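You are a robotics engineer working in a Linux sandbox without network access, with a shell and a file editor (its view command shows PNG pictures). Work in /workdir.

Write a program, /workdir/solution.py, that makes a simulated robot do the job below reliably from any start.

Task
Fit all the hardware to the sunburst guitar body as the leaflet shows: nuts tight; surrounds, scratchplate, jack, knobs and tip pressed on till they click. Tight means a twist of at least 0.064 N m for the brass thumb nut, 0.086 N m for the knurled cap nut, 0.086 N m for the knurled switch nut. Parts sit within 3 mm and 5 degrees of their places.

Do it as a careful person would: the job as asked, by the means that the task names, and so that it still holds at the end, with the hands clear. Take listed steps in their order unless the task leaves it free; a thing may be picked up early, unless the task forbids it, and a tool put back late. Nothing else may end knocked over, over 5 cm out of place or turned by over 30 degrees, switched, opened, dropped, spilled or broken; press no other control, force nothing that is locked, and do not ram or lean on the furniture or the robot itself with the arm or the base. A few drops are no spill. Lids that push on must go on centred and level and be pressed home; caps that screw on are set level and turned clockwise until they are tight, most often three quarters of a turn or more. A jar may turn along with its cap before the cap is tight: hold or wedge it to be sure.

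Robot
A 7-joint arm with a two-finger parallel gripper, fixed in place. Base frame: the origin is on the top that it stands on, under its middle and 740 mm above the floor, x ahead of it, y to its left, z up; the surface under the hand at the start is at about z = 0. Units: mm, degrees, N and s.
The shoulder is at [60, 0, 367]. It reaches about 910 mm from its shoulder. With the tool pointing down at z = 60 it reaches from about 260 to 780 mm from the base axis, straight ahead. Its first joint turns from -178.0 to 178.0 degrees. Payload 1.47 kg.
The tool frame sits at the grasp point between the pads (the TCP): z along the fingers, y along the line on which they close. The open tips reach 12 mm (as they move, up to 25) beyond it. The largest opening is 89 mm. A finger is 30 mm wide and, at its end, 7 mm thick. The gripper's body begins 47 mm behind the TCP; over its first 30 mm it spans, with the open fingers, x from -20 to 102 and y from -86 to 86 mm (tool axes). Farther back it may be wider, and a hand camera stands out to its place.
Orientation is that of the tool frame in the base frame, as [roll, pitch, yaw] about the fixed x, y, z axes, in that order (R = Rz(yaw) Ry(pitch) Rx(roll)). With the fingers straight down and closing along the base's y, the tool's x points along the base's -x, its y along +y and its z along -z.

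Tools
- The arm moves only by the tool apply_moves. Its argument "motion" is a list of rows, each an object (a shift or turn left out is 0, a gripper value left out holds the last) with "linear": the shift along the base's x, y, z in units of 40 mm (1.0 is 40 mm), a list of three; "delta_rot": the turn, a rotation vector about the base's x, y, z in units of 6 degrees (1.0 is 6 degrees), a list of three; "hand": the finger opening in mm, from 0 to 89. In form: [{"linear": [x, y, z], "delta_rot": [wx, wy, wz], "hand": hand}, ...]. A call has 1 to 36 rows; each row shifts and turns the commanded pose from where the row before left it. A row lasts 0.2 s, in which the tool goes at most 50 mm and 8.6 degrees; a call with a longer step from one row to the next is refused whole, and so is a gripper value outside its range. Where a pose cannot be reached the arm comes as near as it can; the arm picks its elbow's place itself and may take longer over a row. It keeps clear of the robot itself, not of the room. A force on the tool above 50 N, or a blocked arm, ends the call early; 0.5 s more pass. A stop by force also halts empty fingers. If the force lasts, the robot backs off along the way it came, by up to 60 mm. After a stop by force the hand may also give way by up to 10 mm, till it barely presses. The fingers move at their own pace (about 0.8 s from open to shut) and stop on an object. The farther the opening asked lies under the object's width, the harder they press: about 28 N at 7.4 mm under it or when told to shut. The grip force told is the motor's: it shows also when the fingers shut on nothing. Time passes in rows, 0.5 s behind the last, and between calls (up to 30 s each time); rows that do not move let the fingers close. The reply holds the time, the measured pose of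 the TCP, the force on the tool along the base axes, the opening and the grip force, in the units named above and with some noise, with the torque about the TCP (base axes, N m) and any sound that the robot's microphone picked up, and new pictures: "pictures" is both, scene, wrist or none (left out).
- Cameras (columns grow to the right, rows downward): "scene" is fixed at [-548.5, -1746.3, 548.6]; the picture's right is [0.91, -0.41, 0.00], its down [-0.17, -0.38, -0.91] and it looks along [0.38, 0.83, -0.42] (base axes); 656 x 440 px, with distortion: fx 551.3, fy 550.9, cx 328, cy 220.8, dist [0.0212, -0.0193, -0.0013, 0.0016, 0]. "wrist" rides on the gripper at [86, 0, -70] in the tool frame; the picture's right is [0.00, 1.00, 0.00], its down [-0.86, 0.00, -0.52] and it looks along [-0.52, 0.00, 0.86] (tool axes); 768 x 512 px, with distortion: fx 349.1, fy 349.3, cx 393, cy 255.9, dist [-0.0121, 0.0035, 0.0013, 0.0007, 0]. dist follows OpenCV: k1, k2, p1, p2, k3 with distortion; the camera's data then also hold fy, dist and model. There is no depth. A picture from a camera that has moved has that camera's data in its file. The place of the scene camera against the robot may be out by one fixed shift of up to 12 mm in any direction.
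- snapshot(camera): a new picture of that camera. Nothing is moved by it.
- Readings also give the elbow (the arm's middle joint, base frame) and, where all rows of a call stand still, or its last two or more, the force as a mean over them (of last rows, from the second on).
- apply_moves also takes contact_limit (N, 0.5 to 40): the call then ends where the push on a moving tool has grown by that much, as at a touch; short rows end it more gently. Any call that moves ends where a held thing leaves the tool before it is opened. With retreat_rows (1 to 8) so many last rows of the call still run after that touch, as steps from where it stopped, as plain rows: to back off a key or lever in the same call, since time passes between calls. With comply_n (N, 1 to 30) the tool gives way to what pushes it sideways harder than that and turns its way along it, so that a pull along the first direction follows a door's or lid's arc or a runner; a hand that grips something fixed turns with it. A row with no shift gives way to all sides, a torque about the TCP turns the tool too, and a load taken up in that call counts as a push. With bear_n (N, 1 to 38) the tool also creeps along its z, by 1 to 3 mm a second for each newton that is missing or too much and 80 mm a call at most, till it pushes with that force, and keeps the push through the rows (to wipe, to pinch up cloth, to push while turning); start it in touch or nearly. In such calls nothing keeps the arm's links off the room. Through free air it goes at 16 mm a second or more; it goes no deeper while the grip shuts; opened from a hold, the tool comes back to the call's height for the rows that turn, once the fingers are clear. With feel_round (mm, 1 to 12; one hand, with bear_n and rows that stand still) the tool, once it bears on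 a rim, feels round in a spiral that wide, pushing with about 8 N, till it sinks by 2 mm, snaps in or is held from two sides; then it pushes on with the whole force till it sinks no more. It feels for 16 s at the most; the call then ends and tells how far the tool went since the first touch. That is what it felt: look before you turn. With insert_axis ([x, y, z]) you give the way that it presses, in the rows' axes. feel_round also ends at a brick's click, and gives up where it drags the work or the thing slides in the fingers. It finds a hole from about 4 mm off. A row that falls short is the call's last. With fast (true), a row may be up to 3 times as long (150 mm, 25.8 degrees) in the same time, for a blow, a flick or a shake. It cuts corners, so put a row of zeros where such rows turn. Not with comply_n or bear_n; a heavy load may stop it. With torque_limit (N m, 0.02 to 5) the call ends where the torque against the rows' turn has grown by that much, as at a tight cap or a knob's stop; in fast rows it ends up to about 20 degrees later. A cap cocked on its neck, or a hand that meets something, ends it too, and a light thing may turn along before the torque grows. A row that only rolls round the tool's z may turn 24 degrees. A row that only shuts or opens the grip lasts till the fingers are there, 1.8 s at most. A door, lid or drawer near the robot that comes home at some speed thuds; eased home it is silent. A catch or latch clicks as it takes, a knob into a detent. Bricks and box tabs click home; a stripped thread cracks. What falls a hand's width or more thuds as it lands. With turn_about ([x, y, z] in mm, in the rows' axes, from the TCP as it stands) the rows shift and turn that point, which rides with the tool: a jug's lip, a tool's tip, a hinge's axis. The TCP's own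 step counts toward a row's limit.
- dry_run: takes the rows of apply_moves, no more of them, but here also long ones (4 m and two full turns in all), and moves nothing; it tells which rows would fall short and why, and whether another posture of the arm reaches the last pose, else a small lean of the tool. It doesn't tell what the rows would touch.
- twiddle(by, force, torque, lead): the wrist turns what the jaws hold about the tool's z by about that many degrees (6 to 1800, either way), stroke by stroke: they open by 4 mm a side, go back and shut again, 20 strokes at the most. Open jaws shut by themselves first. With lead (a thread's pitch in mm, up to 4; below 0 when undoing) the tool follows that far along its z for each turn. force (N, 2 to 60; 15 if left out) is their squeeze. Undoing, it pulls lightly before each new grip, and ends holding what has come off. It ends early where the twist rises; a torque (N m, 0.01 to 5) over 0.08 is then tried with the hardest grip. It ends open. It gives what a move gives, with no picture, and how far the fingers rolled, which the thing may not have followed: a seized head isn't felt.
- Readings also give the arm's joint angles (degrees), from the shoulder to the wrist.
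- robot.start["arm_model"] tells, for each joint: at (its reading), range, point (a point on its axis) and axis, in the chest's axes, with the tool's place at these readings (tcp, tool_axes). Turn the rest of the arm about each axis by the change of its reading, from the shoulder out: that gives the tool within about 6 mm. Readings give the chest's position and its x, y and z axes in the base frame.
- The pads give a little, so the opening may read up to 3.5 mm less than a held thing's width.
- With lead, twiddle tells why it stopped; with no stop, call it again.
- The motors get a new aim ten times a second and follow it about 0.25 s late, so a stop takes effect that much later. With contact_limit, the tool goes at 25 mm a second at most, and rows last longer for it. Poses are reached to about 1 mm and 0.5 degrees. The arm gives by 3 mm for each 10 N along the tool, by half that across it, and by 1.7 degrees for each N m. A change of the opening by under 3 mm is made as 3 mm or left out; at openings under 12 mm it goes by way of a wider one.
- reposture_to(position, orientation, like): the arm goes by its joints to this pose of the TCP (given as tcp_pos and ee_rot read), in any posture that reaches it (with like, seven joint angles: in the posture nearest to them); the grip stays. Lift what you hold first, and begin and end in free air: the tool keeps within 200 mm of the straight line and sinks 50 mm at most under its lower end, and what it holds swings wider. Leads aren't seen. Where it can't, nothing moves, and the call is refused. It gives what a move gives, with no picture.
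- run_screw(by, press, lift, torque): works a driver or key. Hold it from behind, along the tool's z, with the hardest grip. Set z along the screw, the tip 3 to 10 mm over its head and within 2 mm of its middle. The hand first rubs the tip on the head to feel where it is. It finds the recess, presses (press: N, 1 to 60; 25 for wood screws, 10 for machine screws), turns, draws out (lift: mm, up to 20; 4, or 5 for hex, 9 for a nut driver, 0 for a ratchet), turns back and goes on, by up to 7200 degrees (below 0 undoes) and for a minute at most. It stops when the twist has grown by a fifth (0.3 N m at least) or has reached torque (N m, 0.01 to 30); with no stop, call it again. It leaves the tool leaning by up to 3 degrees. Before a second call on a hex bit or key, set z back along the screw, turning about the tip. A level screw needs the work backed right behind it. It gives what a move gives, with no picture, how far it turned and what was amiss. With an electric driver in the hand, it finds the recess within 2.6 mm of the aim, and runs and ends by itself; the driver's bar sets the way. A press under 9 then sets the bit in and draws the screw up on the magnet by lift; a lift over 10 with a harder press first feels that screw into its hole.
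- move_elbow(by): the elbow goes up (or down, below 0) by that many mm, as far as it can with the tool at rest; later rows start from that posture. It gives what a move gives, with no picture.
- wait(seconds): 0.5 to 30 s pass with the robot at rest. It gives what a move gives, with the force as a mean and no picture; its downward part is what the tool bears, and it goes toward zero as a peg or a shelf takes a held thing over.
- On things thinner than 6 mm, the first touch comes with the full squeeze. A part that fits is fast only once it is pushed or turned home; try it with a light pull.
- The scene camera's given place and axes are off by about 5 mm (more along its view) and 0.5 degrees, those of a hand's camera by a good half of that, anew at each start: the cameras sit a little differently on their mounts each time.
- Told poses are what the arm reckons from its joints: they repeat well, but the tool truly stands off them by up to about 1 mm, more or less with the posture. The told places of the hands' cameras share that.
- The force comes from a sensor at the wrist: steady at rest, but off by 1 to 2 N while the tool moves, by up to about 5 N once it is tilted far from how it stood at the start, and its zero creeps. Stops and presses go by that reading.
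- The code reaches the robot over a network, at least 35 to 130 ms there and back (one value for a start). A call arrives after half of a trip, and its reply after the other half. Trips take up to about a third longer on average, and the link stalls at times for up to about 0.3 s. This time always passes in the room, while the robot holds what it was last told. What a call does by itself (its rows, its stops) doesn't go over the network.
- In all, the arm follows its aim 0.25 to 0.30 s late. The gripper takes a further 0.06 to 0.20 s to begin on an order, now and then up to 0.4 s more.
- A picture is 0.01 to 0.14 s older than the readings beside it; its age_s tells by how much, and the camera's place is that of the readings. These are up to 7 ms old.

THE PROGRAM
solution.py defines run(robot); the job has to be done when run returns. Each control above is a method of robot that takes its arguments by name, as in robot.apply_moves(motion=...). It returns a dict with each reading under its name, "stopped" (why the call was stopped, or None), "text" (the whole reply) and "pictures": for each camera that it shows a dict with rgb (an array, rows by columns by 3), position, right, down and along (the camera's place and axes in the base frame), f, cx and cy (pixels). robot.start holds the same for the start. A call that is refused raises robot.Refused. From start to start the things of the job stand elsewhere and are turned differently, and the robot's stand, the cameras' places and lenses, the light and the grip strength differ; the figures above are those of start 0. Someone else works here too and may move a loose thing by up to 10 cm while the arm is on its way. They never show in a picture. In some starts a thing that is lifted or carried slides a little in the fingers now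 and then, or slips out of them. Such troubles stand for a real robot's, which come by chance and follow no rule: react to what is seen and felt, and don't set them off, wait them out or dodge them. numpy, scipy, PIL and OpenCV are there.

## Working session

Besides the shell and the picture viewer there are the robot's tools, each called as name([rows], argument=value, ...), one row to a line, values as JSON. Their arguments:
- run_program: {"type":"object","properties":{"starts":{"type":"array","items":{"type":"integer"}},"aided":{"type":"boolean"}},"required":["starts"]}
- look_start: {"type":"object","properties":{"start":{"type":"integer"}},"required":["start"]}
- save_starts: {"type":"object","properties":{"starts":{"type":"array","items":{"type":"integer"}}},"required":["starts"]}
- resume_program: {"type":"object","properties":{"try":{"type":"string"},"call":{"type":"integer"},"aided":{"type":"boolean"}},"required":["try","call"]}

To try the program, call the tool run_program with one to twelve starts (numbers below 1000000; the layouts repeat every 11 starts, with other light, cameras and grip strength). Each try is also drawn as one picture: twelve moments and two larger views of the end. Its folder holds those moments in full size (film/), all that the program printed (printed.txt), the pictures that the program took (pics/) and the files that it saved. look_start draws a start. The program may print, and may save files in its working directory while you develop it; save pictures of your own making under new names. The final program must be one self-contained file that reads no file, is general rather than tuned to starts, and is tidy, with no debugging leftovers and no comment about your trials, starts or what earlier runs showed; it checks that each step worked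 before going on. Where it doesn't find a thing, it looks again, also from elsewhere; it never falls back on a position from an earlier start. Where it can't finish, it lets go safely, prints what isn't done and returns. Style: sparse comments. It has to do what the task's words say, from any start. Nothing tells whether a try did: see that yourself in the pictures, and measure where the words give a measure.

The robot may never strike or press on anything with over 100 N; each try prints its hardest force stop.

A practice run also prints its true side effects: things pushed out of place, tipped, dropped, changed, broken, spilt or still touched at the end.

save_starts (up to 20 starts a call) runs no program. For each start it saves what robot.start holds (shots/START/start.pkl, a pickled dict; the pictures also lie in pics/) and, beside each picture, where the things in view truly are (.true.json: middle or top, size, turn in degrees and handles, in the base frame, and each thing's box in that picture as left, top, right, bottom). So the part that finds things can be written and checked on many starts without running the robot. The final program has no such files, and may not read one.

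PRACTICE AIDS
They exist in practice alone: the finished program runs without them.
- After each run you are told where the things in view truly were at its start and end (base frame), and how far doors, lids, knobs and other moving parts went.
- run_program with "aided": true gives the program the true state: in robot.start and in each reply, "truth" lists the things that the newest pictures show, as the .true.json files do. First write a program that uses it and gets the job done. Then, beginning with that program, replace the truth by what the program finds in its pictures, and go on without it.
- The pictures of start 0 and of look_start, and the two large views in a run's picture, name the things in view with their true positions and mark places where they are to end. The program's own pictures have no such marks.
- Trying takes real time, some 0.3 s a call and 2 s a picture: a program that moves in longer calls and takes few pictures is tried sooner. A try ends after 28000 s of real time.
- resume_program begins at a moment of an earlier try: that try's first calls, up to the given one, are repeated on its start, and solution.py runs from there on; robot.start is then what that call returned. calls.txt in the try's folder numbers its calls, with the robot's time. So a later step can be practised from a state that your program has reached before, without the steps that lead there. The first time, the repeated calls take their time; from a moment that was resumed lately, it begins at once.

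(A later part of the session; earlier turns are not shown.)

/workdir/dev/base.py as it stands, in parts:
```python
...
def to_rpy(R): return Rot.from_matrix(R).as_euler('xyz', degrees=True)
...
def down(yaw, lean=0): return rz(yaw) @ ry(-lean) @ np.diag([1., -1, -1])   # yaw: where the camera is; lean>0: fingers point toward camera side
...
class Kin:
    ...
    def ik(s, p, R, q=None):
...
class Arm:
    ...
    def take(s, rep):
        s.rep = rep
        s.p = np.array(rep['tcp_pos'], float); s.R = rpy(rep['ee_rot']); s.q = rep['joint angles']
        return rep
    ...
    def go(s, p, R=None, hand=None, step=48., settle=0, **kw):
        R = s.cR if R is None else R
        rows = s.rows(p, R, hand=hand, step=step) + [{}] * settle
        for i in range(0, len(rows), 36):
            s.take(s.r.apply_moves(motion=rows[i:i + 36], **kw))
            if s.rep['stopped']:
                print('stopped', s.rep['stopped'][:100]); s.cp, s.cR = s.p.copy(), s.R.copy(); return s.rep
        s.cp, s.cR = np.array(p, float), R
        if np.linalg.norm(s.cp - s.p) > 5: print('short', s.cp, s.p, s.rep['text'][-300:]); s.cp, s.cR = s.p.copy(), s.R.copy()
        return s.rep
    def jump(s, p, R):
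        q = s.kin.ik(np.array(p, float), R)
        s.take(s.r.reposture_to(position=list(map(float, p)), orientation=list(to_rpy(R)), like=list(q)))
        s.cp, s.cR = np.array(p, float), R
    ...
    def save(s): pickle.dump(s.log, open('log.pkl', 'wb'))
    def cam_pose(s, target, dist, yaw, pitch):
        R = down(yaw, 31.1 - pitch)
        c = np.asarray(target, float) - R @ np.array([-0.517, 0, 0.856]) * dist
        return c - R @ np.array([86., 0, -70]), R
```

run_program(starts=[0,1,2,3,4,5,6,7,8,9,10], aided=true)

```text
start 0: the program crashed; ended at 1 s after 2 calls; force stops 0; side effects: none; picture: runs/005_start0/film.png
truly, at the start (base frame, mm): guitar bridge middle [36.0, -245.0, 7.0], turned 120.0 degrees; guitar tailpiece middle [370.0, -140.0, 7.0], turned -91.0 degrees; nickel humbucker middle [291.0, 432.0, 13.0], turned 80.0 degrees; blue block battery middle [528.0, -243.0, 9.0], turned 82.0 degrees; black switch washer middle [313.0, -304.0, 18.0], turned -90.0 degrees; brass thumb nut middle [283.0, -239.0, 13.0], turned -81.0 degrees; knurled cap nut middle [261.0, -200.0, 23.0], turned -90.0 degrees; brass thumb nut middle [210.0, -280.0, 13.0], turned -93.0 degrees; knurled cap nut middle [246.0, -272.0, 16.0], turned -85.0 degrees; cream pickup surround middle [470.0, 500.0, 4.0], turned 28.0 degrees; cream scratchplate middle [451.0, -272.0, 7.0], turned 104.0 degrees; knurled switch nut middle [330.0, -199.0, 17.0], turned -86.0 degrees; amber switch tip middle [524.0, -305.0, 6.0], turned -138.0 degrees; gold volume knob middle [459.0, -293.0, 21.0], turned 173.0 degrees; gold volume knob middle [265.0, -151.0, 8.0], turned 129.0 degrees; black tone knob middle [552.0, -139.0, 8.0], turned -115.0 degrees
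truly, at the end (base frame, mm): guitar bridge middle [36.0, -245.0, 7.0], turned 120.0 degrees; guitar tailpiece middle [370.0, -140.0, 7.0], turned -91.0 degrees; nickel humbucker middle [291.0, 432.0, 13.0], turned 80.0 degrees; blue block battery middle [528.0, -243.0, 9.0], turned 82.0 degrees; black switch washer middle [313.0, -304.0, 18.0], turned -90.0 degrees; brass thumb nut middle [283.0, -239.0, 13.0], turned -81.0 degrees; knurled cap nut middle [261.0, -200.0, 23.0], turned -90.0 degrees; brass thumb nut middle [210.0, -280.0, 13.0], turned -93.0 degrees; knurled cap nut middle [246.0, -272.0, 16.0], turned -85.0 degrees; cream pickup surround middle [470.0, 500.0, 4.0], turned 28.0 degrees; cream scratchplate middle [451.0, -272.0, 7.0], turned 104.0 degrees; knurled switch nut middle [330.0, -199.0, 17.0], turned -86.0 degrees; amber switch tip middle [524.0, -305.0, 6.0], turned -138.0 degrees; gold volume knob middle [459.0, -293.0, 21.0], turned 173.0 degrees; gold volume knob middle [265.0, -151.0, 8.0], turned 129.0 degrees; black tone knob middle [552.0, -139.0, 8.0], turned -115.0 degrees
Traceback (most recent call last):
  File "solution.py", line 87, in run
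    a.jump(p, R); a.go(p, R, settle=1)
    ~~~~~~^^^^^^
  File "solution.py", line 68, in jump
    s.take(s.r.reposture_to(position=list(map(float, p)), orientation=list(to_rpy(R)), like=list(q)))
           ~~~~~~~~~~~~~~~~^^^^^^^^^^^^^^^^^^^^^^^^^^^^^^^^^^^^^^^^^^^^^^^^^^^^^^^^^^^^^^^^^^^^^^^^^
Refused: it found no way there; nothing moved

start 1: the program crashed; ended at 1 s after 2 calls; force stops 0; side effects: none; picture: runs/005_start1/film.png
truly, at the start (base frame, mm): guitar bridge middle [205.0, -130.0, 7.0], turned -88.0 degrees; guitar tailpiece middle [360.0, -165.0, 7.0], turned 89.0 degrees; blue block battery middle [405.0, -396.0, 9.0], turned -112.0 degrees; knurled cap nut middle [249.0, -249.0, 19.0], turned -102.0 degrees; brass thumb nut middle [151.0, -290.0, 13.0], turned -103.0 degrees; knurled cap nut middle [217.0, -286.0, 16.0], turned -114.0 degrees; cream pickup surround middle [505.0, 427.0, 4.0], turned -58.0 degrees; cream scratchplate middle [518.0, -228.0, 7.0], turned 132.0 degrees; knurled switch nut middle [295.0, -229.0, 14.0], turned -79.0 degrees; amber switch tip middle [409.0, -116.0, 6.0], turned -67.0 degrees; gold volume knob middle [336.0, -387.0, 8.0], turned -106.0 degrees; gold volume knob middle [266.0, -178.0, 18.0], turned 87.0 degrees; black tone knob middle [368.0, -219.0, 8.0], turned -25.0 degrees; black tone knob middle [427.0, -328.0, 8.0], turned -58.0 degrees; round jack cup middle [396.0, -267.0, 11.0], turned -20.0 degrees; guitar body leaflet middle [546.0, 110.0, 133.0], turned -90.0 degrees
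truly, at the end (base frame, mm): guitar bridge middle [205.0, -130.0, 7.0], turned -88.0 degrees; guitar tailpiece middle [360.0, -165.0, 7.0], turned 89.0 degrees; blue block battery middle [405.0, -396.0, 9.0], turned -112.0 degrees; knurled cap nut middle [249.0, -249.0, 19.0], turned -102.0 degrees; brass thumb nut middle [151.0, -290.0, 13.0], turned -103.0 degrees; knurled cap nut middle [217.0, -286.0, 16.0], turned -114.0 degrees; cream pickup surround middle [505.0, 427.0, 4.0], turned -58.0 degrees; cream scratchplate middle [518.0, -228.0, 7.0], turned 132.0 degrees; knurled switch nut middle [295.0, -229.0, 14.0], turned -79.0 degrees; amber switch tip middle [409.0, -116.0, 6.0], turned -67.0 degrees; gold volume knob middle [336.0, -387.0, 8.0], turned -106.0 degrees; gold volume knob middle [266.0, -178.0, 18.0], turned 87.0 degrees; black tone knob middle [368.0, -219.0, 8.0], turned -25.0 degrees; black tone knob middle [427.0, -328.0, 8.0], turned -58.0 degrees; round jack cup middle [396.0, -267.0, 11.0], turned -20.0 degrees; guitar body leaflet middle [546.0, 110.0, 133.0], turned -90.0 degrees
Traceback (most recent call last):
  File "solution.py", line 87, in run
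    a.jump(p, R); a.go(p, R, settle=1)
    ~~~~~~^^^^^^
  File "solution.py", line 68, in jump
    s.take(s.r.reposture_to(position=list(map(float, p)), orientation=list(to_rpy(R)), like=list(q)))
           ~~~~~~~~~~~~~~~~^^^^^^^^^^^^^^^^^^^^^^^^^^^^^^^^^^^^^^^^^^^^^^^^^^^^^^^^^^^^^^^^^^^^^^^^^
Refused: it found no way there; nothing moved

start 2: the program crashed; ended at 1 s after 2 calls; force stops 0; side effects: none; picture: runs/005_start2/film.png
truly, at the start (base frame, mm): guitar bridge middle [580.0, -50.0, 7.0], turned -49.0 degrees; guitar tailpiece middle [367.0, 14.0, 7.0], turned -90.0 degrees; nickel humbucker middle [183.0, 563.0, 13.0], turned -166.0 degrees; black humbucker middle [274.0, 681.0, 13.0], turned 120.0 degrees; blue block battery middle [496.0, 9.0, 9.0], turned 6.0 degrees; black switch washer middle [313.0, -154.0, 18.0], turned -90.0 degrees; knurled cap nut middle [253.0, -87.0, 16.0], turned -106.0 degrees; brass thumb nut middle [199.0, -135.0, 13.0], turned -87.0 degrees; knurled cap nut middle [257.0, -127.0, 16.0], turned -97.0 degrees; cream scratchplate middle [470.0, -168.0, 7.0], turned 138.0 degrees; knurled switch nut middle [300.0, -68.0, 14.0], turned -94.0 degrees; amber switch tip middle [144.0, -127.0, 6.0], turned -165.0 degrees; gold volume knob middle [528.0, -62.0, 8.0], turned 23.0 degrees; gold volume knob middle [369.0, -241.0, 8.0], turned 86.0 degrees; black tone knob middle [489.0, -125.0, 8.0], turned 26.0 degrees; black tone knob middle [344.0, -94.0, 18.0], turned 94.0 degrees
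truly, at the end (base frame, mm): guitar bridge middle [580.0, -50.0, 7.0], turned -49.0 degrees; guitar tailpiece middle [367.0, 14.0, 7.0], turned -90.0 degrees; nickel humbucker middle [183.0, 563.0, 13.0], turned -166.0 degrees; black humbucker middle [274.0, 681.0, 13.0], turned 120.0 degrees; blue block battery middle [496.0, 9.0, 9.0], turned 6.0 degrees; black switch washer middle [313.0, -154.0, 18.0], turned -90.0 degrees; knurled cap nut middle [253.0, -87.0, 16.0], turned -106.0 degrees; brass thumb nut middle [199.0, -135.0, 13.0], turned -87.0 degrees; knurled cap nut middle [257.0, -127.0, 16.0], turned -97.0 degrees; cream scratchplate middle [470.0, -168.0, 7.0], turned 138.0 degrees; knurled switch nut middle [300.0, -68.0, 14.0], turned -94.0 degrees; amber switch tip middle [144.0, -127.0, 6.0], turned -165.0 degrees; gold volume knob middle [528.0, -62.0, 8.0], turned 23.0 degrees; gold volume knob middle [369.0, -241.0, 8.0], turned 86.0 degrees; black tone knob middle [489.0, -125.0, 8.0], turned 26.0 degrees; black tone knob middle [344.0, -94.0, 18.0], turned 94.0 degrees
Traceback (most recent call last):
  File "solution.py", line 87, in run
    a.jump(p, R); a.go(p, R, settle=1)
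    ~~~~~~^^^^^^
  File "solution.py", line 68, in jump
    s.take(s.r.reposture_to(position=list(map(float, p)), orientation=list(to_rpy(R)), like=list(q)))
           ~~~~~~~~~~~~~~~~^^^^^^^^^^^^^^^^^^^^^^^^^^^^^^^^^^^^^^^^^^^^^^^^^^^^^^^^^^^^^^^^^^^^^^^^^
Refused: it found no way there; nothing moved

start 3: the program crashed; ended at 1 s after 2 calls; force stops 0; side effects: none; picture: runs/005_start3/film.png
truly, at the start (base frame, mm): guitar bridge middle [230.0, -130.0, 7.0], turned 68.0 degrees; guitar tailpiece middle [320.0, 128.0, 7.0], turned -45.0 degrees; black humbucker middle [-145.0, 383.0, 13.0], turned -22.0 degrees; blue block battery middle [484.0, 258.0, 9.0], turned 116.0 degrees; black switch washer middle [401.0, -29.0, 18.0], turned -45.0 degrees; brass thumb nut middle [340.0, -89.0, 13.0], turned -41.0 degrees; knurled cap nut middle [354.0, -42.0, 16.0], turned -62.0 degrees; cream pickup surround middle [-264.0, 354.0, 4.0], turned 80.0 degrees; cream scratchplate middle [527.0, 75.0, 7.0], turned 167.0 degrees; knurled switch nut middle [327.0, 65.0, 14.0], turned -45.0 degrees; amber switch tip middle [471.0, 196.0, 6.0], turned 65.0 degrees; gold volume knob middle [481.0, 143.0, 8.0], turned -28.0 degrees; gold volume knob middle [239.0, -38.0, 21.0], turned 45.0 degrees; black tone knob middle [427.0, -68.0, 8.0], turned 138.0 degrees; black tone knob middle [351.0, 23.0, 18.0], turned -160.0 degrees; round jack cup middle [369.0, 103.0, 21.0], turned 17.0 degrees
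truly, at the end (base frame, mm): guitar bridge middle [230.0, -130.0, 7.0], turned 68.0 degrees; guitar tailpiece middle [320.0, 128.0, 7.0], turned -45.0 degrees; black humbucker middle [-145.0, 383.0, 13.0], turned -22.0 degrees; blue block battery middle [484.0, 258.0, 9.0], turned 116.0 degrees; black switch washer middle [401.0, -29.0, 18.0], turned -45.0 degrees; brass thumb nut middle [304.0, -74.0, 13.0], turned -40.0 degrees; brass thumb nut middle [340.0, -89.0, 13.0], turned -41.0 degrees; knurled cap nut middle [354.0, -42.0, 16.0], turned -62.0 degrees; cream pickup surround middle [-264.0, 354.0, 4.0], turned 80.0 degrees; cream scratchplate middle [527.0, 75.0, 7.0], turned 167.0 degrees; knurled switch nut middle [327.0, 65.0, 14.0], turned -45.0 degrees; amber switch tip middle [471.0, 196.0, 6.0], turned 65.0 degrees; gold volume knob middle [481.0, 143.0, 8.0], turned -28.0 degrees; gold volume knob middle [239.0, -38.0, 21.0], turned 45.0 degrees; black tone knob middle [427.0, -68.0, 8.0], turned 138.0 degrees; black tone knob middle [351.0, 23.0, 18.0], turned -160.0 degrees
Traceback (most recent call last):
  File "solution.py", line 87, in run
    a.jump(p, R); a.go(p, R, settle=1)
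    ~~~~~~^^^^^^
  File "solution.py", line 68, in jump
    s.take(s.r.reposture_to(position=list(map(float, p)), orientation=list(to_rpy(R)), like=list(q)))
           ~~~~~~~~~~~~~~~~^^^^^^^^^^^^^^^^^^^^^^^^^^^^^^^^^^^^^^^^^^^^^^^^^^^^^^^^^^^^^^^^^^^^^^^^^
Refused: it found no way there; nothing moved

start 4: the program crashed; ended at 1 s after 2 calls; force stops 0; side effects: none; picture: runs/005_start4/film.png
truly, at the start (base frame, mm): guitar bridge middle [326.0, -164.0, 7.0], turned -136.0 degrees; guitar tailpiece middle [318.0, 125.0, 7.0], turned -42.0 degrees; nickel humbucker middle [36.0, 680.0, 13.0], turned -13.0 degrees; blue block battery middle [474.0, 257.0, 9.0], turned -136.0 degrees; black switch washer middle [413.0, -12.0, 15.0], turned -42.0 degrees; brass thumb nut middle [307.0, -60.0, 13.0], turned -22.0 degrees; knurled cap nut middle [378.0, 16.0, 16.0], turned -21.0 degrees; knurled cap nut middle [339.0, -18.0, 16.0], turned -24.0 degrees; cream pickup surround middle [-277.0, 416.0, 4.0], turned -18.0 degrees; cream scratchplate middle [505.0, 156.0, 7.0], turned -155.0 degrees; knurled switch nut middle [366.0, 65.0, 14.0], turned -59.0 degrees; amber switch tip middle [498.0, 141.0, 19.0], turned 60.0 degrees; gold volume knob middle [512.0, 270.0, 8.0], turned -169.0 degrees; gold volume knob middle [450.0, -32.0, 8.0], turned -9.0 degrees; black tone knob middle [476.0, 116.0, 21.0], turned -101.0 degrees; black tone knob middle [257.0, 62.0, 8.0], turned 142.0 degrees
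truly, at the end (base frame, mm): guitar bridge middle [326.0, -164.0, 7.0], turned -136.0 degrees; guitar tailpiece middle [318.0, 125.0, 7.0], turned -42.0 degrees; nickel humbucker middle [36.0, 680.0, 13.0], turned -13.0 degrees; blue block battery middle [474.0, 257.0, 9.0], turned -136.0 degrees; black switch washer middle [413.0, -12.0, 15.0], turned -42.0 degrees; brass thumb nut middle [307.0, -60.0, 13.0], turned -22.0 degrees; knurled cap nut middle [378.0, 16.0, 16.0], turned -21.0 degrees; brass thumb nut middle [354.0, -82.0, 13.0], turned -53.0 degrees; knurled cap nut middle [339.0, -18.0, 16.0], turned -24.0 degrees; cream pickup surround middle [-277.0, 416.0, 4.0], turned -18.0 degrees; cream scratchplate middle [505.0, 156.0, 7.0], turned -155.0 degrees; knurled switch nut middle [366.0, 65.0, 14.0], turned -59.0 degrees; amber switch tip middle [498.0, 141.0, 19.0], turned 60.0 degrees; gold volume knob middle [512.0, 270.0, 8.0], turned -169.0 degrees; gold volume knob middle [450.0, -32.0, 8.0], turned -9.0 degrees; black tone knob middle [476.0, 116.0, 21.0], turned -101.0 degrees
Traceback (most recent call last):
  File "solution.py", line 87, in run
    a.jump(p, R); a.go(p, R, settle=1)
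    ~~~~~~^^^^^^
  File "solution.py", line 68, in jump
    s.take(s.r.reposture_to(position=list(map(float, p)), orientation=list(to_rpy(R)), like=list(q)))
           ~~~~~~~~~~~~~~~~^^^^^^^^^^^^^^^^^^^^^^^^^^^^^^^^^^^^^^^^^^^^^^^^^^^^^^^^^^^^^^^^^^^^^^^^^
Refused: it found no way there; nothing moved

start 5: the program crashed; ended at 1 s after 2 calls; force stops 0; side effects: none; picture: runs/005_start5/film.png
truly, at the start (base frame, mm): guitar bridge middle [269.0, 80.0, 7.0], turned 143.0 degrees; guitar tailpiece middle [550.0, 295.0, 7.0], turned 4.0 degrees; nickel humbucker middle [-58.0, 475.0, 13.0], turned 167.0 degrees; black humbucker middle [-275.0, 478.0, 13.0], turned 128.0 degrees; blue block battery middle [500.0, 242.0, 9.0], turned 133.0 degrees; black switch washer middle [458.0, 31.0, 15.0], turned -43.0 degrees; brass thumb nut middle [341.0, 52.0, 13.0], turned -46.0 degrees; knurled cap nut middle [348.0, 2.0, 19.0], turned -67.0 degrees; brass thumb nut middle [378.0, -61.0, 13.0], turned -47.0 degrees; knurled cap nut middle [400.0, -30.0, 23.0], turned -45.0 degrees; cream pickup surround middle [-23.0, 673.0, 4.0], turned -161.0 degrees; cream scratchplate middle [539.0, 107.0, 7.0], turned -48.0 degrees; knurled switch nut middle [417.0, 72.0, 14.0], turned -40.0 degrees; amber switch tip middle [493.0, 200.0, 6.0], turned -72.0 degrees; gold volume knob middle [305.0, -78.0, 8.0], turned -18.0 degrees; gold volume knob middle [367.0, 104.0, 18.0], turned -63.0 degrees
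truly, at the end (base frame, mm): guitar bridge middle [269.0, 80.0, 7.0], turned 143.0 degrees; guitar tailpiece middle [550.0, 295.0, 7.0], turned 4.0 degrees; nickel humbucker middle [-58.0, 475.0, 13.0], turned 167.0 degrees; black humbucker middle [-275.0, 478.0, 13.0], turned 128.0 degrees; blue block battery middle [500.0, 242.0, 9.0], turned 133.0 degrees; black switch washer middle [458.0, 31.0, 15.0], turned -43.0 degrees; brass thumb nut middle [341.0, 52.0, 13.0], turned -46.0 degrees; knurled cap nut middle [348.0, 2.0, 19.0], turned -67.0 degrees; brass thumb nut middle [378.0, -61.0, 13.0], turned -47.0 degrees; knurled cap nut middle [400.0, -30.0, 23.0], turned -45.0 degrees; cream pickup surround middle [-23.0, 673.0, 4.0], turned -161.0 degrees; cream scratchplate middle [539.0, 107.0, 7.0], turned -48.0 degrees; knurled switch nut middle [417.0, 72.0, 14.0], turned -40.0 degrees; amber switch tip middle [493.0, 200.0, 6.0], turned -72.0 degrees; gold volume knob middle [305.0, -78.0, 8.0], turned -18.0 degrees; gold volume knob middle [367.0, 104.0, 18.0], turned -63.0 degrees
Traceback (most recent call last):
  File "solution.py", line 87, in run
    a.jump(p, R); a.go(p, R, settle=1)
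    ~~~~~~^^^^^^
  File "solution.py", line 68, in jump
    s.take(s.r.reposture_to(position=list(map(float, p)), orientation=list(to_rpy(R)), like=list(q)))
           ~~~~~~~~~~~~~~~~^^^^^^^^^^^^^^^^^^^^^^^^^^^^^^^^^^^^^^^^^^^^^^^^^^^^^^^^^^^^^^^^^^^^^^^^^
Refused: it found no way there; nothing moved

start 6: the program crashed; ended at 1 s after 2 calls; force stops 0; side effects: none; picture: runs/005_start6/film.png
truly, at the start (base frame, mm): guitar bridge middle [241.0, 60.0, 7.0], turned -51.0 degrees; guitar tailpiece middle [441.0, 231.0, 7.0], turned 151.0 degrees; nickel humbucker middle [-56.0, 652.0, 13.0], turned -145.0 degrees; black humbucker middle [87.0, 680.0, 13.0], turned -90.0 degrees; blue block battery middle [498.0, 184.0, 9.0], turned -51.0 degrees; black switch washer middle [436.0, 6.0, 18.0], turned -45.0 degrees; brass thumb nut middle [300.0, -10.0, 13.0], turned -24.0 degrees; knurled cap nut middle [348.0, 1.0, 19.0], turned -61.0 degrees; brass thumb nut middle [402.0, 56.0, 17.0], turned -13.0 degrees; knurled cap nut middle [383.0, -15.0, 16.0], turned -43.0 degrees; cream scratchplate middle [607.0, 93.0, 7.0], turned 128.0 degrees; knurled switch nut middle [363.0, 80.0, 21.0], turned -45.0 degrees; amber switch tip middle [534.0, 161.0, 6.0], turned -38.0 degrees; gold volume knob middle [335.0, 115.0, 8.0], turned 147.0 degrees; gold volume knob middle [399.0, 117.0, 25.0], turned 40.0 degrees; black tone knob middle [555.0, 88.0, 8.0], turned -126.0 degrees
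truly, at the end (base frame, mm): guitar bridge middle [241.0, 60.0, 7.0], turned -51.0 degrees; guitar tailpiece middle [441.0, 231.0, 7.0], turned 151.0 degrees; nickel humbucker middle [-56.0, 652.0, 13.0], turned -145.0 degrees; black humbucker middle [87.0, 680.0, 13.0], turned -90.0 degrees; blue block battery middle [498.0, 184.0, 9.0], turned -51.0 degrees; black switch washer middle [436.0, 6.0, 18.0], turned -45.0 degrees; brass thumb nut middle [300.0, -10.0, 13.0], turned -24.0 degrees; knurled cap nut middle [348.0, 1.0, 19.0], turned -61.0 degrees; brass thumb nut middle [402.0, 56.0, 17.0], turned -13.0 degrees; knurled cap nut middle [383.0, -15.0, 16.0], turned -43.0 degrees; cream scratchplate middle [607.0, 93.0, 7.0], turned 128.0 degrees; knurled switch nut middle [363.0, 80.0, 21.0], turned -45.0 degrees; amber switch tip middle [534.0, 161.0, 6.0], turned -38.0 degrees; gold volume knob middle [335.0, 115.0, 8.0], turned 147.0 degrees; gold volume knob middle [399.0, 117.0, 25.0], turned 40.0 degrees; black tone knob middle [555.0, 88.0, 8.0], turned -126.0 degrees
Traceback (most recent call last):
  File "solution.py", line 87, in run
    a.jump(p, R); a.go(p, R, settle=1)
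    ~~~~~~^^^^^^
  File "solution.py", line 68, in jump
    s.take(s.r.reposture_to(position=list(map(float, p)), orientation=list(to_rpy(R)), like=list(q)))
           ~~~~~~~~~~~~~~~~^^^^^^^^^^^^^^^^^^^^^^^^^^^^^^^^^^^^^^^^^^^^^^^^^^^^^^^^^^^^^^^^^^^^^^^^^
Refused: it found no way there; nothing moved

start 7: the program crashed; ended at 1 s after 2 calls; force stops 0; side effects: none; picture: runs/005_start7/film.png
truly, at the start (base frame, mm): guitar bridge middle [205.0, -82.0, 7.0], turned -87.0 degrees; guitar tailpiece middle [618.0, -120.0, 7.0], turned 53.0 degrees; blue block battery middle [405.0, -93.0, 9.0], turned -104.0 degrees; black switch washer middle [313.0, -254.0, 18.0], turned -90.0 degrees; brass thumb nut middle [209.0, -174.0, 13.0], turned -121.0 degrees; knurled cap nut middle [352.0, -160.0, 16.0], turned -76.0 degrees; knurled cap nut middle [294.0, -206.0, 16.0], turned -74.0 degrees; cream pickup surround middle [336.0, 457.0, 4.0], turned 25.0 degrees; cream scratchplate middle [462.0, -241.0, 7.0], turned -112.0 degrees; knurled switch nut middle [279.0, -146.0, 14.0], turned -83.0 degrees; amber switch tip middle [482.0, -76.0, 6.0], turned 67.0 degrees; gold volume knob middle [239.0, -60.0, 12.0], turned -175.0 degrees; gold volume knob middle [354.0, -241.0, 21.0], turned 133.0 degrees; black tone knob middle [160.0, -230.0, 8.0], turned -156.0 degrees; black tone knob middle [311.0, -99.0, 8.0], turned 91.0 degrees; round jack cup middle [458.0, -259.0, 24.0], turned 54.0 degrees
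truly, at the end (base frame, mm): guitar bridge middle [205.0, -82.0, 7.0], turned -87.0 degrees; guitar tailpiece middle [618.0, -120.0, 7.0], turned 53.0 degrees; blue block battery middle [405.0, -93.0, 9.0], turned -104.0 degrees; black switch washer middle [313.0, -254.0, 18.0], turned -90.0 degrees; brass thumb nut middle [209.0, -174.0, 13.0], turned -121.0 degrees; knurled cap nut middle [352.0, -160.0, 16.0], turned -76.0 degrees; knurled cap nut middle [294.0, -206.0, 16.0], turned -74.0 degrees; cream pickup surround middle [336.0, 457.0, 4.0], turned 25.0 degrees; cream scratchplate middle [462.0, -241.0, 7.0], turned -112.0 degrees; knurled switch nut middle [279.0, -146.0, 14.0], turned -83.0 degrees; amber switch tip middle [482.0, -76.0, 6.0], turned 67.0 degrees; gold volume knob middle [239.0, -60.0, 12.0], turned -175.0 degrees; gold volume knob middle [354.0, -241.0, 21.0], turned 133.0 degrees; black tone knob middle [160.0, -230.0, 8.0], turned -156.0 degrees; black tone knob middle [311.0, -99.0, 8.0], turned 91.0 degrees; round jack cup middle [458.0, -259.0, 24.0], turned 54.0 degrees
Traceback (most recent call last):
  File "solution.py", line 87, in run
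    a.jump(p, R); a.go(p, R, settle=1)
    ~~~~~~^^^^^^
  File "solution.py", line 68, in jump
    s.take(s.r.reposture_to(position=list(map(float, p)), orientation=list(to_rpy(R)), like=list(q)))
           ~~~~~~~~~~~~~~~~^^^^^^^^^^^^^^^^^^^^^^^^^^^^^^^^^^^^^^^^^^^^^^^^^^^^^^^^^^^^^^^^^^^^^^^^^
Refused: it found no way there; nothing moved

start 8: the program crashed; ended at 1 s after 2 calls; force stops 0; side effects: none; picture: runs/005_start8/film.png
truly, at the start (base frame, mm): guitar bridge middle [310.0, 128.0, 7.0], turned 142.0 degrees; guitar tailpiece middle [375.0, 141.0, 7.0], turned 137.0 degrees; black humbucker middle [-74.0, 633.0, 13.0], turned 114.0 degrees; blue block battery middle [578.0, 331.0, 9.0], turned -144.0 degrees; black switch washer middle [436.0, 6.0, 18.0], turned -45.0 degrees; brass thumb nut middle [337.0, -40.0, 16.0], turned -37.0 degrees; knurled cap nut middle [363.0, 28.0, 16.0], turned -39.0 degrees; knurled cap nut middle [389.0, -20.0, 19.0], turned -50.0 degrees; cream scratchplate middle [559.0, 114.0, 7.0], turned 51.0 degrees; knurled switch nut middle [363.0, 80.0, 21.0], turned -45.0 degrees; amber switch tip middle [409.0, 83.0, 16.0], turned -65.0 degrees; gold volume knob middle [563.0, 181.0, 8.0], turned -73.0 degrees; gold volume knob middle [462.0, -20.0, 8.0], turned -156.0 degrees; black tone knob middle [556.0, 41.0, 8.0], turned 161.0 degrees; black tone knob middle [563.0, 361.0, 8.0], turned -106.0 degrees; round jack cup middle [453.0, 229.0, 11.0], turned 177.0 degrees
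truly, at the end (base frame, mm): guitar bridge middle [310.0, 128.0, 7.0], turned 142.0 degrees; guitar tailpiece middle [375.0, 141.0, 7.0], turned 137.0 degrees; black humbucker middle [-74.0, 633.0, 13.0], turned 114.0 degrees; blue block battery middle [578.0, 331.0, 9.0], turned -144.0 degrees; black switch washer middle [436.0, 6.0, 18.0], turned -45.0 degrees; brass thumb nut middle [337.0, -40.0, 16.0], turned -37.0 degrees; knurled cap nut middle [363.0, 28.0, 16.0], turned -39.0 degrees; brass thumb nut middle [316.0, 6.0, 13.0], turned -36.0 degrees; knurled cap nut middle [389.0, -20.0, 19.0], turned -50.0 degrees; cream scratchplate middle [559.0, 114.0, 7.0], turned 51.0 degrees; knurled switch nut middle [363.0, 80.0, 21.0], turned -45.0 degrees; amber switch tip middle [409.0, 83.0, 16.0], turned -65.0 degrees; gold volume knob middle [563.0, 181.0, 8.0], turned -73.0 degrees; gold volume knob middle [462.0, -20.0, 8.0], turned -156.0 degrees; black tone knob middle [556.0, 41.0, 8.0], turned 161.0 degrees; black tone knob middle [563.0, 361.0, 8.0], turned -106.0 degrees
Traceback (most recent call last):
  File "solution.py", line 87, in run
    a.jump(p, R); a.go(p, R, settle=1)
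    ~~~~~~^^^^^^
  File "solution.py", line 68, in jump
    s.take(s.r.reposture_to(position=list(map(float, p)), orientation=list(to_rpy(R)), like=list(q)))
           ~~~~~~~~~~~~~~~~^^^^^^^^^^^^^^^^^^^^^^^^^^^^^^^^^^^^^^^^^^^^^^^^^^^^^^^^^^^^^^^^^^^^^^^^^
Refused: it found no way there; nothing moved

start 9: the program crashed; ended at 1 s after 2 calls; force stops 0; side effects: none; picture: runs/005_start9/film.png
truly, at the start (base frame, mm): guitar bridge middle [543.0, 265.0, 7.0], turned 151.0 degrees; guitar tailpiece middle [290.0, 110.0, 7.0], turned -45.0 degrees; nickel humbucker middle [1.0, 538.0, 13.0], turned -72.0 degrees; black humbucker middle [-208.0, 345.0, 13.0], turned 74.0 degrees; blue block battery middle [406.0, 196.0, 9.0], turned 64.0 degrees; black switch washer middle [401.0, -29.0, 18.0], turned -45.0 degrees; brass thumb nut middle [333.0, -54.0, 13.0], turned -33.0 degrees; knurled cap nut middle [306.0, 15.0, 16.0], turned -35.0 degrees; knurled cap nut middle [272.0, -23.0, 16.0], turned -42.0 degrees; cream scratchplate middle [484.0, 107.0, 7.0], turned -60.0 degrees; knurled switch nut middle [382.0, 35.0, 14.0], turned -32.0 degrees; amber switch tip middle [520.0, 80.0, 19.0], turned 90.0 degrees; gold volume knob middle [446.0, 128.0, 12.0], turned -92.0 degrees; gold volume knob middle [289.0, 66.0, 8.0], turned -159.0 degrees; black tone knob middle [351.0, -2.0, 21.0], turned -154.0 degrees; black tone knob middle [592.0, 247.0, 8.0], turned -98.0 degrees
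truly, at the end (base frame, mm): guitar bridge middle [543.0, 265.0, 7.0], turned 151.0 degrees; guitar tailpiece middle [290.0, 110.0, 7.0], turned -45.0 degrees; nickel humbucker middle [1.0, 538.0, 13.0], turned -72.0 degrees; black humbucker middle [-208.0, 345.0, 13.0], turned 74.0 degrees; blue block battery middle [406.0, 196.0, 9.0], turned 64.0 degrees; black switch washer middle [401.0, -29.0, 18.0], turned -45.0 degrees; brass thumb nut middle [333.0, -54.0, 13.0], turned -33.0 degrees; knurled cap nut middle [306.0, 15.0, 16.0], turned -35.0 degrees; brass thumb nut middle [297.0, -79.0, 16.0], turned -50.0 degrees; knurled cap nut middle [272.0, -23.0, 16.0], turned -42.0 degrees; cream scratchplate middle [484.0, 107.0, 7.0], turned -60.0 degrees; knurled switch nut middle [382.0, 35.0, 14.0], turned -32.0 degrees; amber switch tip middle [520.0, 80.0, 19.0], turned 90.0 degrees; gold volume knob middle [446.0, 128.0, 12.0], turned -92.0 degrees; gold volume knob middle [289.0, 66.0, 8.0], turned -159.0 degrees; black tone knob middle [351.0, -2.0, 21.0], turned -154.0 degrees
Traceback (most recent call last):
  File "solution.py", line 87, in run
    a.jump(p, R); a.go(p, R, settle=1)
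    ~~~~~~^^^^^^
  File "solution.py", line 68, in jump
    s.take(s.r.reposture_to(position=list(map(float, p)), orientation=list(to_rpy(R)), like=list(q)))
           ~~~~~~~~~~~~~~~~^^^^^^^^^^^^^^^^^^^^^^^^^^^^^^^^^^^^^^^^^^^^^^^^^^^^^^^^^^^^^^^^^^^^^^^^^
Refused: it found no way there; nothing moved

start 10: the program crashed; ended at 1 s after 2 calls; force stops 0; side effects: none; picture: runs/005_start10/film.png
truly, at the start (base frame, mm): guitar bridge middle [521.0, 278.0, 7.0], turned 3.0 degrees; guitar tailpiece middle [258.0, 133.0, 7.0], turned -39.0 degrees; nickel humbucker middle [-214.0, 531.0, 13.0], turned -42.0 degrees; black humbucker middle [-191.0, 232.0, 13.0], turned 64.0 degrees; blue block battery middle [342.0, 198.0, 9.0], turned 46.0 degrees; black switch washer middle [366.0, 6.0, 18.0], turned -45.0 degrees; cream pickup surround middle [-151.0, 620.0, 4.0], turned -118.0 degrees; cream scratchplate middle [429.0, 158.0, 7.0], turned -48.0 degrees; knurled switch nut middle [334.0, 97.0, 14.0], turned -75.0 degrees; amber switch tip middle [394.0, 5.0, 19.0], turned 2.0 degrees; gold volume knob middle [230.0, 143.0, 12.0], turned 52.0 degrees; gold volume knob middle [486.0, 7.0, 8.0], turned -135.0 degrees; black tone knob middle [472.0, 72.0, 8.0], turned -90.0 degrees; black tone knob middle [439.0, 238.0, 8.0], turned -1.0 degrees; round jack cup middle [508.0, 103.0, 11.0], turned -119.0 degrees; purple plug middle [469.0, -63.0, 10.0], turned 162.0 degrees
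truly, at the end (base frame, mm): guitar bridge middle [521.0, 278.0, 7.0], turned 3.0 degrees; guitar tailpiece middle [258.0, 133.0, 7.0], turned -39.0 degrees; nickel humbucker middle [-214.0, 531.0, 13.0], turned -42.0 degrees; black humbucker middle [-191.0, 232.0, 13.0], turned 64.0 degrees; blue block battery middle [342.0, 198.0, 9.0], turned 46.0 degrees; black switch washer middle [366.0, 6.0, 18.0], turned -45.0 degrees; brass thumb nut middle [320.0, 54.0, 17.0], turned -50.0 degrees; knurled cap nut middle [320.0, -14.0, 16.0], turned -35.0 degrees; cream pickup surround middle [-151.0, 620.0, 4.0], turned -118.0 degrees; cream scratchplate middle [429.0, 158.0, 7.0], turned -48.0 degrees; knurled switch nut middle [334.0, 97.0, 14.0], turned -75.0 degrees; amber switch tip middle [394.0, 5.0, 19.0], turned 2.0 degrees; gold volume knob middle [230.0, 143.0, 12.0], turned 52.0 degrees; gold volume knob middle [486.0, 7.0, 8.0], turned -135.0 degrees; black tone knob middle [472.0, 72.0, 8.0], turned -90.0 degrees; black tone knob middle [439.0, 238.0, 8.0], turned -1.0 degrees
Traceback (most recent call last):
  File "solution.py", line 87, in run
    a.jump(p, R); a.go(p, R, settle=1)
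    ~~~~~~^^^^^^
  File "solution.py", line 68, in jump
    s.take(s.r.reposture_to(position=list(map(float, p)), orientation=list(to_rpy(R)), like=list(q)))
           ~~~~~~~~~~~~~~~~^^^^^^^^^^^^^^^^^^^^^^^^^^^^^^^^^^^^^^^^^^^^^^^^^^^^^^^^^^^^^^^^^^^^^^^^^
Refused: it found no way there; nothing moved
```

```bash
cd /workdir
cat dev/base.py > solution.py; cat >> solution.py <<'EOF'

def run(robot):
    a = Arm(robot)
    a.go(a.p + [0, 0, 430 - a.p[2]])
    print(a.p, a.q)
    def attempt(p, R, like=True):
        t=time.time()
        q = a.kin.ik(np.array(p, float), R)
        try:
            kw = dict(like=[float(x) for x in q]) if like else {}
            a.take(robot.reposture_to(position=list(map(float, p)), orientation=[float(x) for x in to_rpy(R)], **kw))
            a.cp, a.cR = np.array(p, float), R
            print('ok', np.round(p), q.round(), a.q, a.p, a.rep['time'], round(time.time()-t,1))
        except robot.Refused as e:
            print('no', np.round(p), q.round(), e, round(time.time()-t,1))
    p, R = a.cam_pose([400, -200, 0], 580, -35, 0)
    attempt(p, R); attempt(p, R, False)
    attempt([400,-200,430], down(-30)); attempt([400,-200,430], down(-30, 31)); attempt(p, R)
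    attempt([400,0,430], down(0, 31)); attempt([200,400,430], down(70, 31)); attempt([200,400,300], down(70, 0)); attempt([300,100,300], down(20, 0));attempt([300,100,300], down(120, 0))
    a.save()
EOF
```

```text
(no output)
```

run_program(starts=[1], aided=true)

```text
start 1: the program ran to its end; ended at 18 s after 11 calls; force stops 0; side effects: none; picture: runs/006_start1/film.png
truly, at the start (base frame, mm): guitar bridge middle [205.0, -130.0, 7.0], turned -88.0 degrees; guitar tailpiece middle [360.0, -165.0, 7.0], turned 89.0 degrees; blue block battery middle [405.0, -396.0, 9.0], turned -112.0 degrees; knurled cap nut middle [249.0, -249.0, 19.0], turned -102.0 degrees; brass thumb nut middle [151.0, -290.0, 13.0], turned -103.0 degrees; knurled cap nut middle [217.0, -286.0, 16.0], turned -114.0 degrees; cream pickup surround middle [505.0, 427.0, 4.0], turned -58.0 degrees; cream scratchplate middle [518.0, -228.0, 7.0], turned 132.0 degrees; knurled switch nut middle [295.0, -229.0, 14.0], turned -79.0 degrees; amber switch tip middle [409.0, -116.0, 6.0], turned -67.0 degrees; gold volume knob middle [336.0, -387.0, 8.0], turned -106.0 degrees; gold volume knob middle [266.0, -178.0, 18.0], turned 87.0 degrees; black tone knob middle [368.0, -219.0, 8.0], turned -25.0 degrees; black tone knob middle [427.0, -328.0, 8.0], turned -58.0 degrees; round jack cup middle [396.0, -267.0, 11.0], turned -20.0 degrees; guitar body leaflet middle [546.0, 110.0, 133.0], turned -90.0 degrees
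truly, at the end (base frame, mm): guitar bridge middle [205.0, -130.0, 7.0], turned -88.0 degrees; guitar tailpiece middle [360.0, -165.0, 7.0], turned 89.0 degrees; blue block battery middle [405.0, -396.0, 9.0], turned -112.0 degrees; brass thumb nut middle [175.0, -232.0, 13.0], turned -100.0 degrees; knurled cap nut middle [249.0, -249.0, 19.0], turned -102.0 degrees; brass thumb nut middle [151.0, -290.0, 13.0], turned -103.0 degrees; knurled cap nut middle [217.0, -286.0, 16.0], turned -114.0 degrees; cream pickup surround middle [505.0, 427.0, 4.0], turned -58.0 degrees; cream scratchplate middle [518.0, -228.0, 7.0], turned 132.0 degrees; knurled switch nut middle [295.0, -229.0, 14.0], turned -79.0 degrees; amber switch tip middle [409.0, -116.0, 6.0], turned -67.0 degrees; gold volume knob middle [336.0, -387.0, 8.0], turned -106.0 degrees; gold volume knob middle [266.0, -178.0, 18.0], turned 87.0 degrees; black tone knob middle [368.0, -219.0, 8.0], turned -25.0 degrees; black tone knob middle [427.0, -328.0, 8.0], turned -58.0 degrees; round jack cup middle [396.0, -267.0, 11.0], turned -20.0 degrees
[450.9 102.4 430.4] [93.2, -36.8, -57.9, 113.2, -30.4, 88.6, -137.8]
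no [ 370. -179.  476.] [-30. -48.   1. 143.  -3.  54.   7.] it found no way there; nothing moved 0.1
ok [ 370. -179.  476.] [-30. -48.   1. 143.  -3.  54.   7.] [-13.1, -49.1, -10.3, 143.0, -17.4, 55.8, 19.0] [ 369.1 -179.   475. ] 4.9 1.9
ok [ 400 -200  430] [-30. -16.  -0. 117.  -0.  80.  -0.] [-30.6, -16.3, 0.1, 116.9, 0.0, 79.6, -0.4] [ 400.2 -200.3  429.8] 6.3 0.8
ok [ 400 -200  430] [-30. -40.  -0. 146.   0.  43.  -1.] [-30.1, -40.1, -0.4, 146.6, -0.1, 42.4, -0.3] [ 400.1 -200.3  430.1] 7.9 1.0
no [ 370. -179.  476.] [-30. -48.   1. 143.  -3.  54.   7.] it found no way there; nothing moved 0.1
ok [400   0 430] [  0. -53.  -0. 153.  -0.  49.   0.] [-0.1, -53.2, 0.1, 153.0, -0.1, 49.1, 0.3] [400.   -0.  429.9] 9.3 0.8
ok [200 400 430] [ 71. -33.   0. 142.  -1.  40.   1.] [69.2, -33.3, 1.6, 142.2, 0.7, 40.2, 0.3] [199.6 400.5 430. ] 11.6 1.2
ok [200 400 300] [ 71.  -7.  -0. 129.  -0.  58.   1.] [67.6, -6.9, 3.0, 129.1, 0.4, 57.9, 0.5] [199.7 399.9 299.8] 12.9 0.9
ok [300 100 300] [ 23. -43.  -0. 157.  -0.  66.   3.] [22.0, -42.8, 0.5, 157.2, 0.4, 65.6, 2.3] [299.9  99.6 300.5] 14.8 1.0
ok [300 100 300] [ 23. -43.   0. 157.   0.  66. -97.] [23.6, -42.7, -1.1, 157.1, -0.5, 65.5, -97.1] [300.2 100.  300.2] 17.5 1.5
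```

```bash
cd /workdir; python3 - <<'EOF'
import pickle, cv2, numpy as np
ims=[]
for s in (0,1,2,3,4,6,8,10):
    c=pickle.load(open(f'shots/{s}/start.pkl','rb'))['pictures']['scene']
    Rm=np.array([c['right'],c['down'],c['along']])
    def pr(P):
        x=Rm@(np.array(P,float)-c['position']); return np.array([c['cx']+c['f']*x[0]/x[2], c['cy']+c['f']*x[1]/x[2]])
    u=pr([0,100,150]); k=3
    M=np.array([[k,0,240-k*u[0]],[0,k,240-k*u[1]]])
    im=cv2.warpAffine(c['rgb'][:,:,::-1],M,(480,480),flags=cv2.INTER_CUBIC)
    for x in range(-400,401,200):
        for y in range(-200,601,200):
            v=M@np.r_[pr([x,y,0]),1]; cv2.circle(im,tuple(v.astype(int)),2,(0,255,0) if (x,y)!=(0,0) else (0,0,255),-1)
    cv2.putText(im,str(s),(5,25),0,.9,(0,255,0),2); ims.append(im)
cv2.imwrite('pics/t.jpg',np.vstack([np.hstack(ims[:4]),np.hstack(ims[4:])]))
EOF
python3 - <<'EOF'
s=open('/workdir/dev/base.py').read()
s=s.replace("""        s.take(s.r.reposture_to(position=list(map(float, p)), orientation=list(to_rpy(R)), like=list(q)))
""","""        kw = dict(position=list(map(float, p)), orientation=list(map(float, to_rpy(R))))
        try: s.take(s.r.reposture_to(like=list(map(float, q)), **kw))
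        except Exception as e:
            print('like refused', np.round(p), None if q is None else q.round())
            try: s.take(s.r.reposture_to(**kw))
            except Exception as e: print('refused', e); return False
""").replace("""        s.cp, s.cR = np.array(p, float), R
    def snap""","""        s.cp, s.cR = np.array(p, float), R
        return True
    def snap""")
open('/workdir/dev/base.py','w').write(s)
EOF
```

```text
(no output)
```

View /workdir/pics/t.jpg

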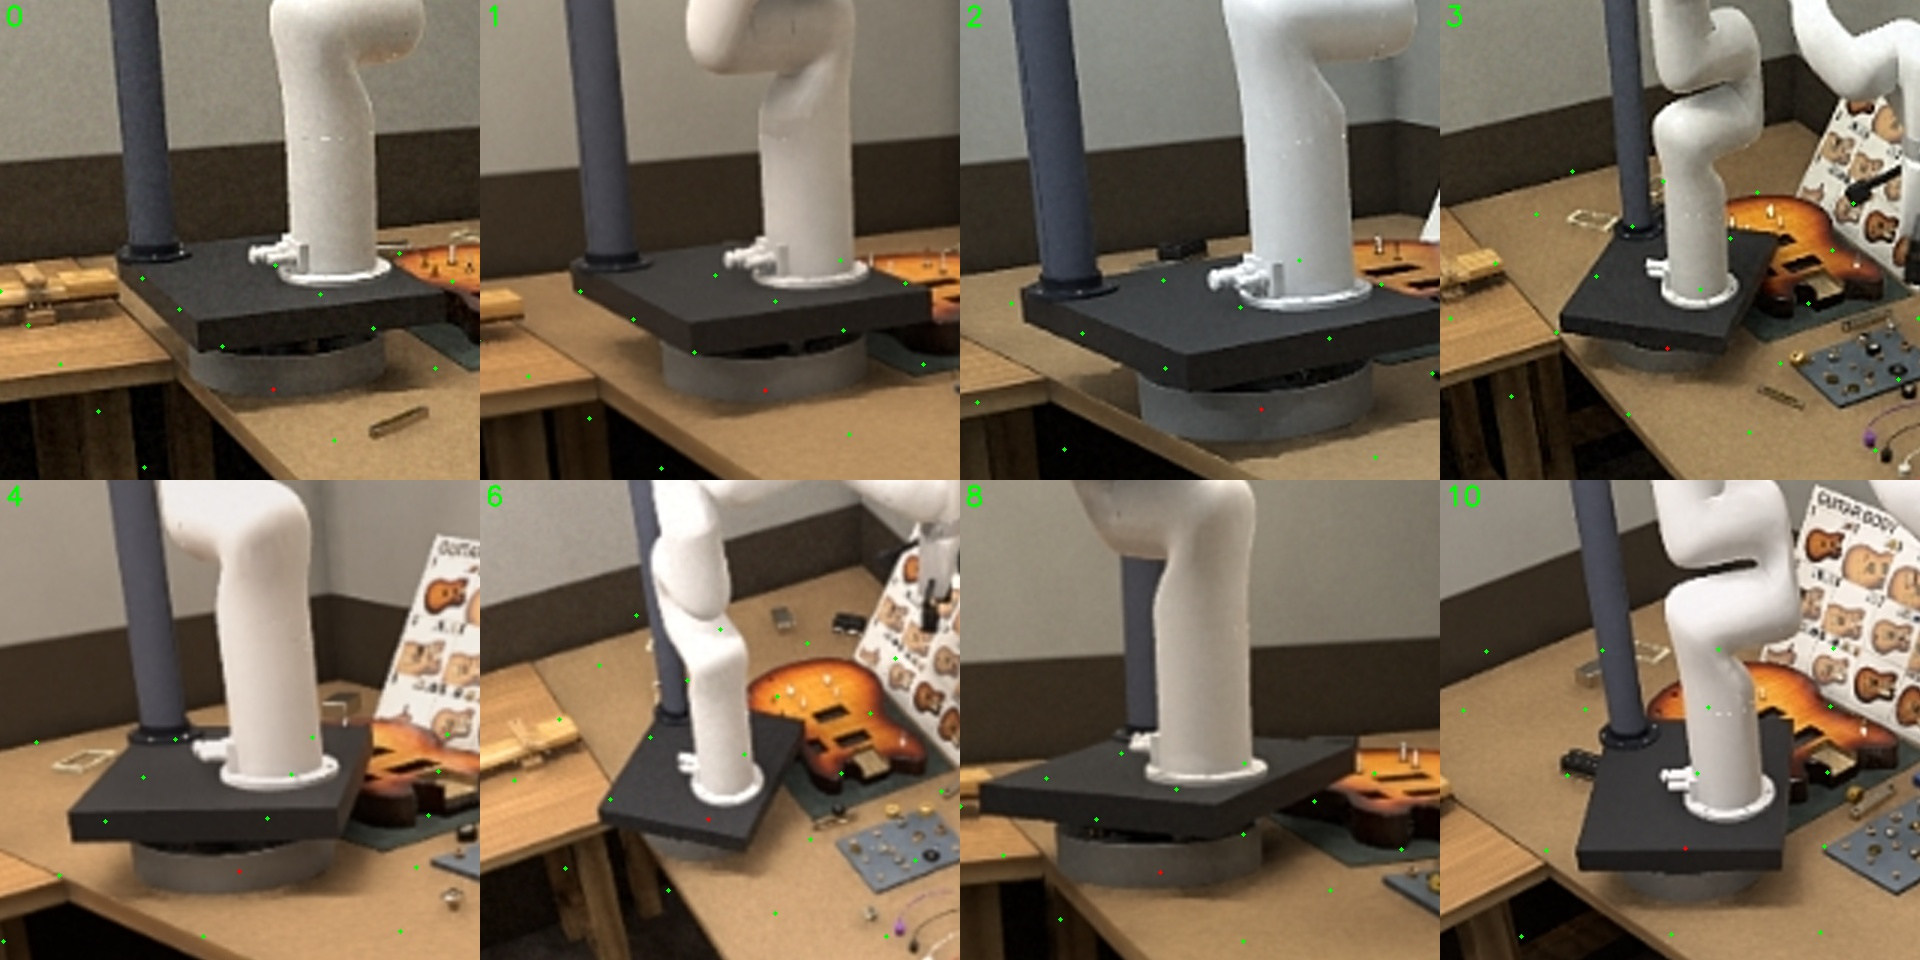

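```bash
cd /workdir
cat > dev/cam.py <<'EOF'
import numpy as np, cv2, pickle, json
from scipy.spatial.transform import Rotation as Rot
class View:
    def __init__(s, pic, he=np.zeros(6)):
        s.rgb = pic['rgb']; s.pic = pic
        s.K = np.array([[pic['f'], 0, pic['cx']], [0, pic['fy'], pic['cy']], [0, 0, 1]]); s.D = np.array(pic['dist'], float)
        M = np.array([pic['right'], pic['down'], pic['along']]).T
        u, _, v = np.linalg.svd(M); s.R0 = u @ v; s.c0 = np.array(pic['position'], float)
        s.set(he)
    def set(s, he):
        s.c = s.c0 + s.R0 @ he[:3]; s.R = s.R0 @ cv2.Rodrigues(np.radians(he[3:6]))[0]
    def proj(s, P):
        X = (np.asarray(P, float) - s.c) @ s.R
        z = np.maximum(X[..., 2], 1.); x = X[..., 0] / z; y = X[..., 1] / z
        r2 = np.minimum(x * x + y * y, 4); k1, k2, p1, p2, k3 = s.D
        g = 1 + r2 * (k1 + r2 * (k2 + r2 * k3))
        return np.stack([s.K[0, 0] * (x * g + 2 * p1 * x * y + p2 * (r2 + 2 * x * x)) + s.K[0, 2], s.K[1, 1] * (y * g + p1 * (r2 + 2 * y * y) + 2 * p2 * x * y) + s.K[1, 2]], -1)
    def norm(s, uv):
        return cv2.undistortPoints(np.asarray(uv, float).reshape(-1, 1, 2), s.K, s.D).reshape(-1, 2)
    def rays(s, uv):
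        n = s.norm(uv); d = np.c_[n, np.ones(len(n))] @ s.R.T
        return d / np.linalg.norm(d, axis=1)[:, None]
    def onplane(s, uv, z):
        d = s.rays(uv); return s.c + d * ((z - s.c[2]) / d[:, 2])[:, None]
    def warp(s, P):
        uv = s.proj(P).astype('f4'); return cv2.remap(s.rgb, uv[..., 0], uv[..., 1], cv2.INTER_CUBIC)
    def ortho(s, x0, x1, y0, y1, z, k=1.):
        "rows: x falling, cols: y falling"
        X, Y = np.meshgrid(np.arange(x1, x0, -1 / k), np.arange(y1, y0, -1 / k), indexing='ij')
        return s.warp(np.stack([X, Y, X * 0 + z], -1))
EOF
cat dev/base.py > solution.py; cat >> solution.py <<'EOF'

def run(robot):
    a = Arm(robot)
    a.go(a.p + [0, 0, 400 - a.p[2]])
    def look(t, d, yaw, pitch, tag):
        p, R = a.cam_pose(t, d, yaw, pitch)
        if a.jump(p, R):
            a.go(p, R, settle=2); a.snap(tag)
    look([320, 250, 45], 420, 40, 0, 'high')
    for t in ([290, 330, 45], [310, 170, 45]):
        for yaw, pitch in ((40, 5), (100, 25), (-30, 25), (40, 35), (130, 31), (-80, 31)):
            look(t, 240, yaw, pitch, 'guitar')
    for t in ([350, 350, 45], [260, 350, 45], [200, 360, 45], [380, 90, 45], [260, 170, 45], [250, 430, 45]):
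        for yaw, pitch in ((80, 31), (-30, 31)):
            look(t, 180, yaw, pitch, 'gclose')
    for t in ([290, -100, 10],):
        for yaw, pitch in ((-20, 0), (-80, 31), (50, 31), (-20, 35)):
            look(t, 210, yaw, pitch, 'tray')
    a.save()
EOF
```

```text
(no output)
```

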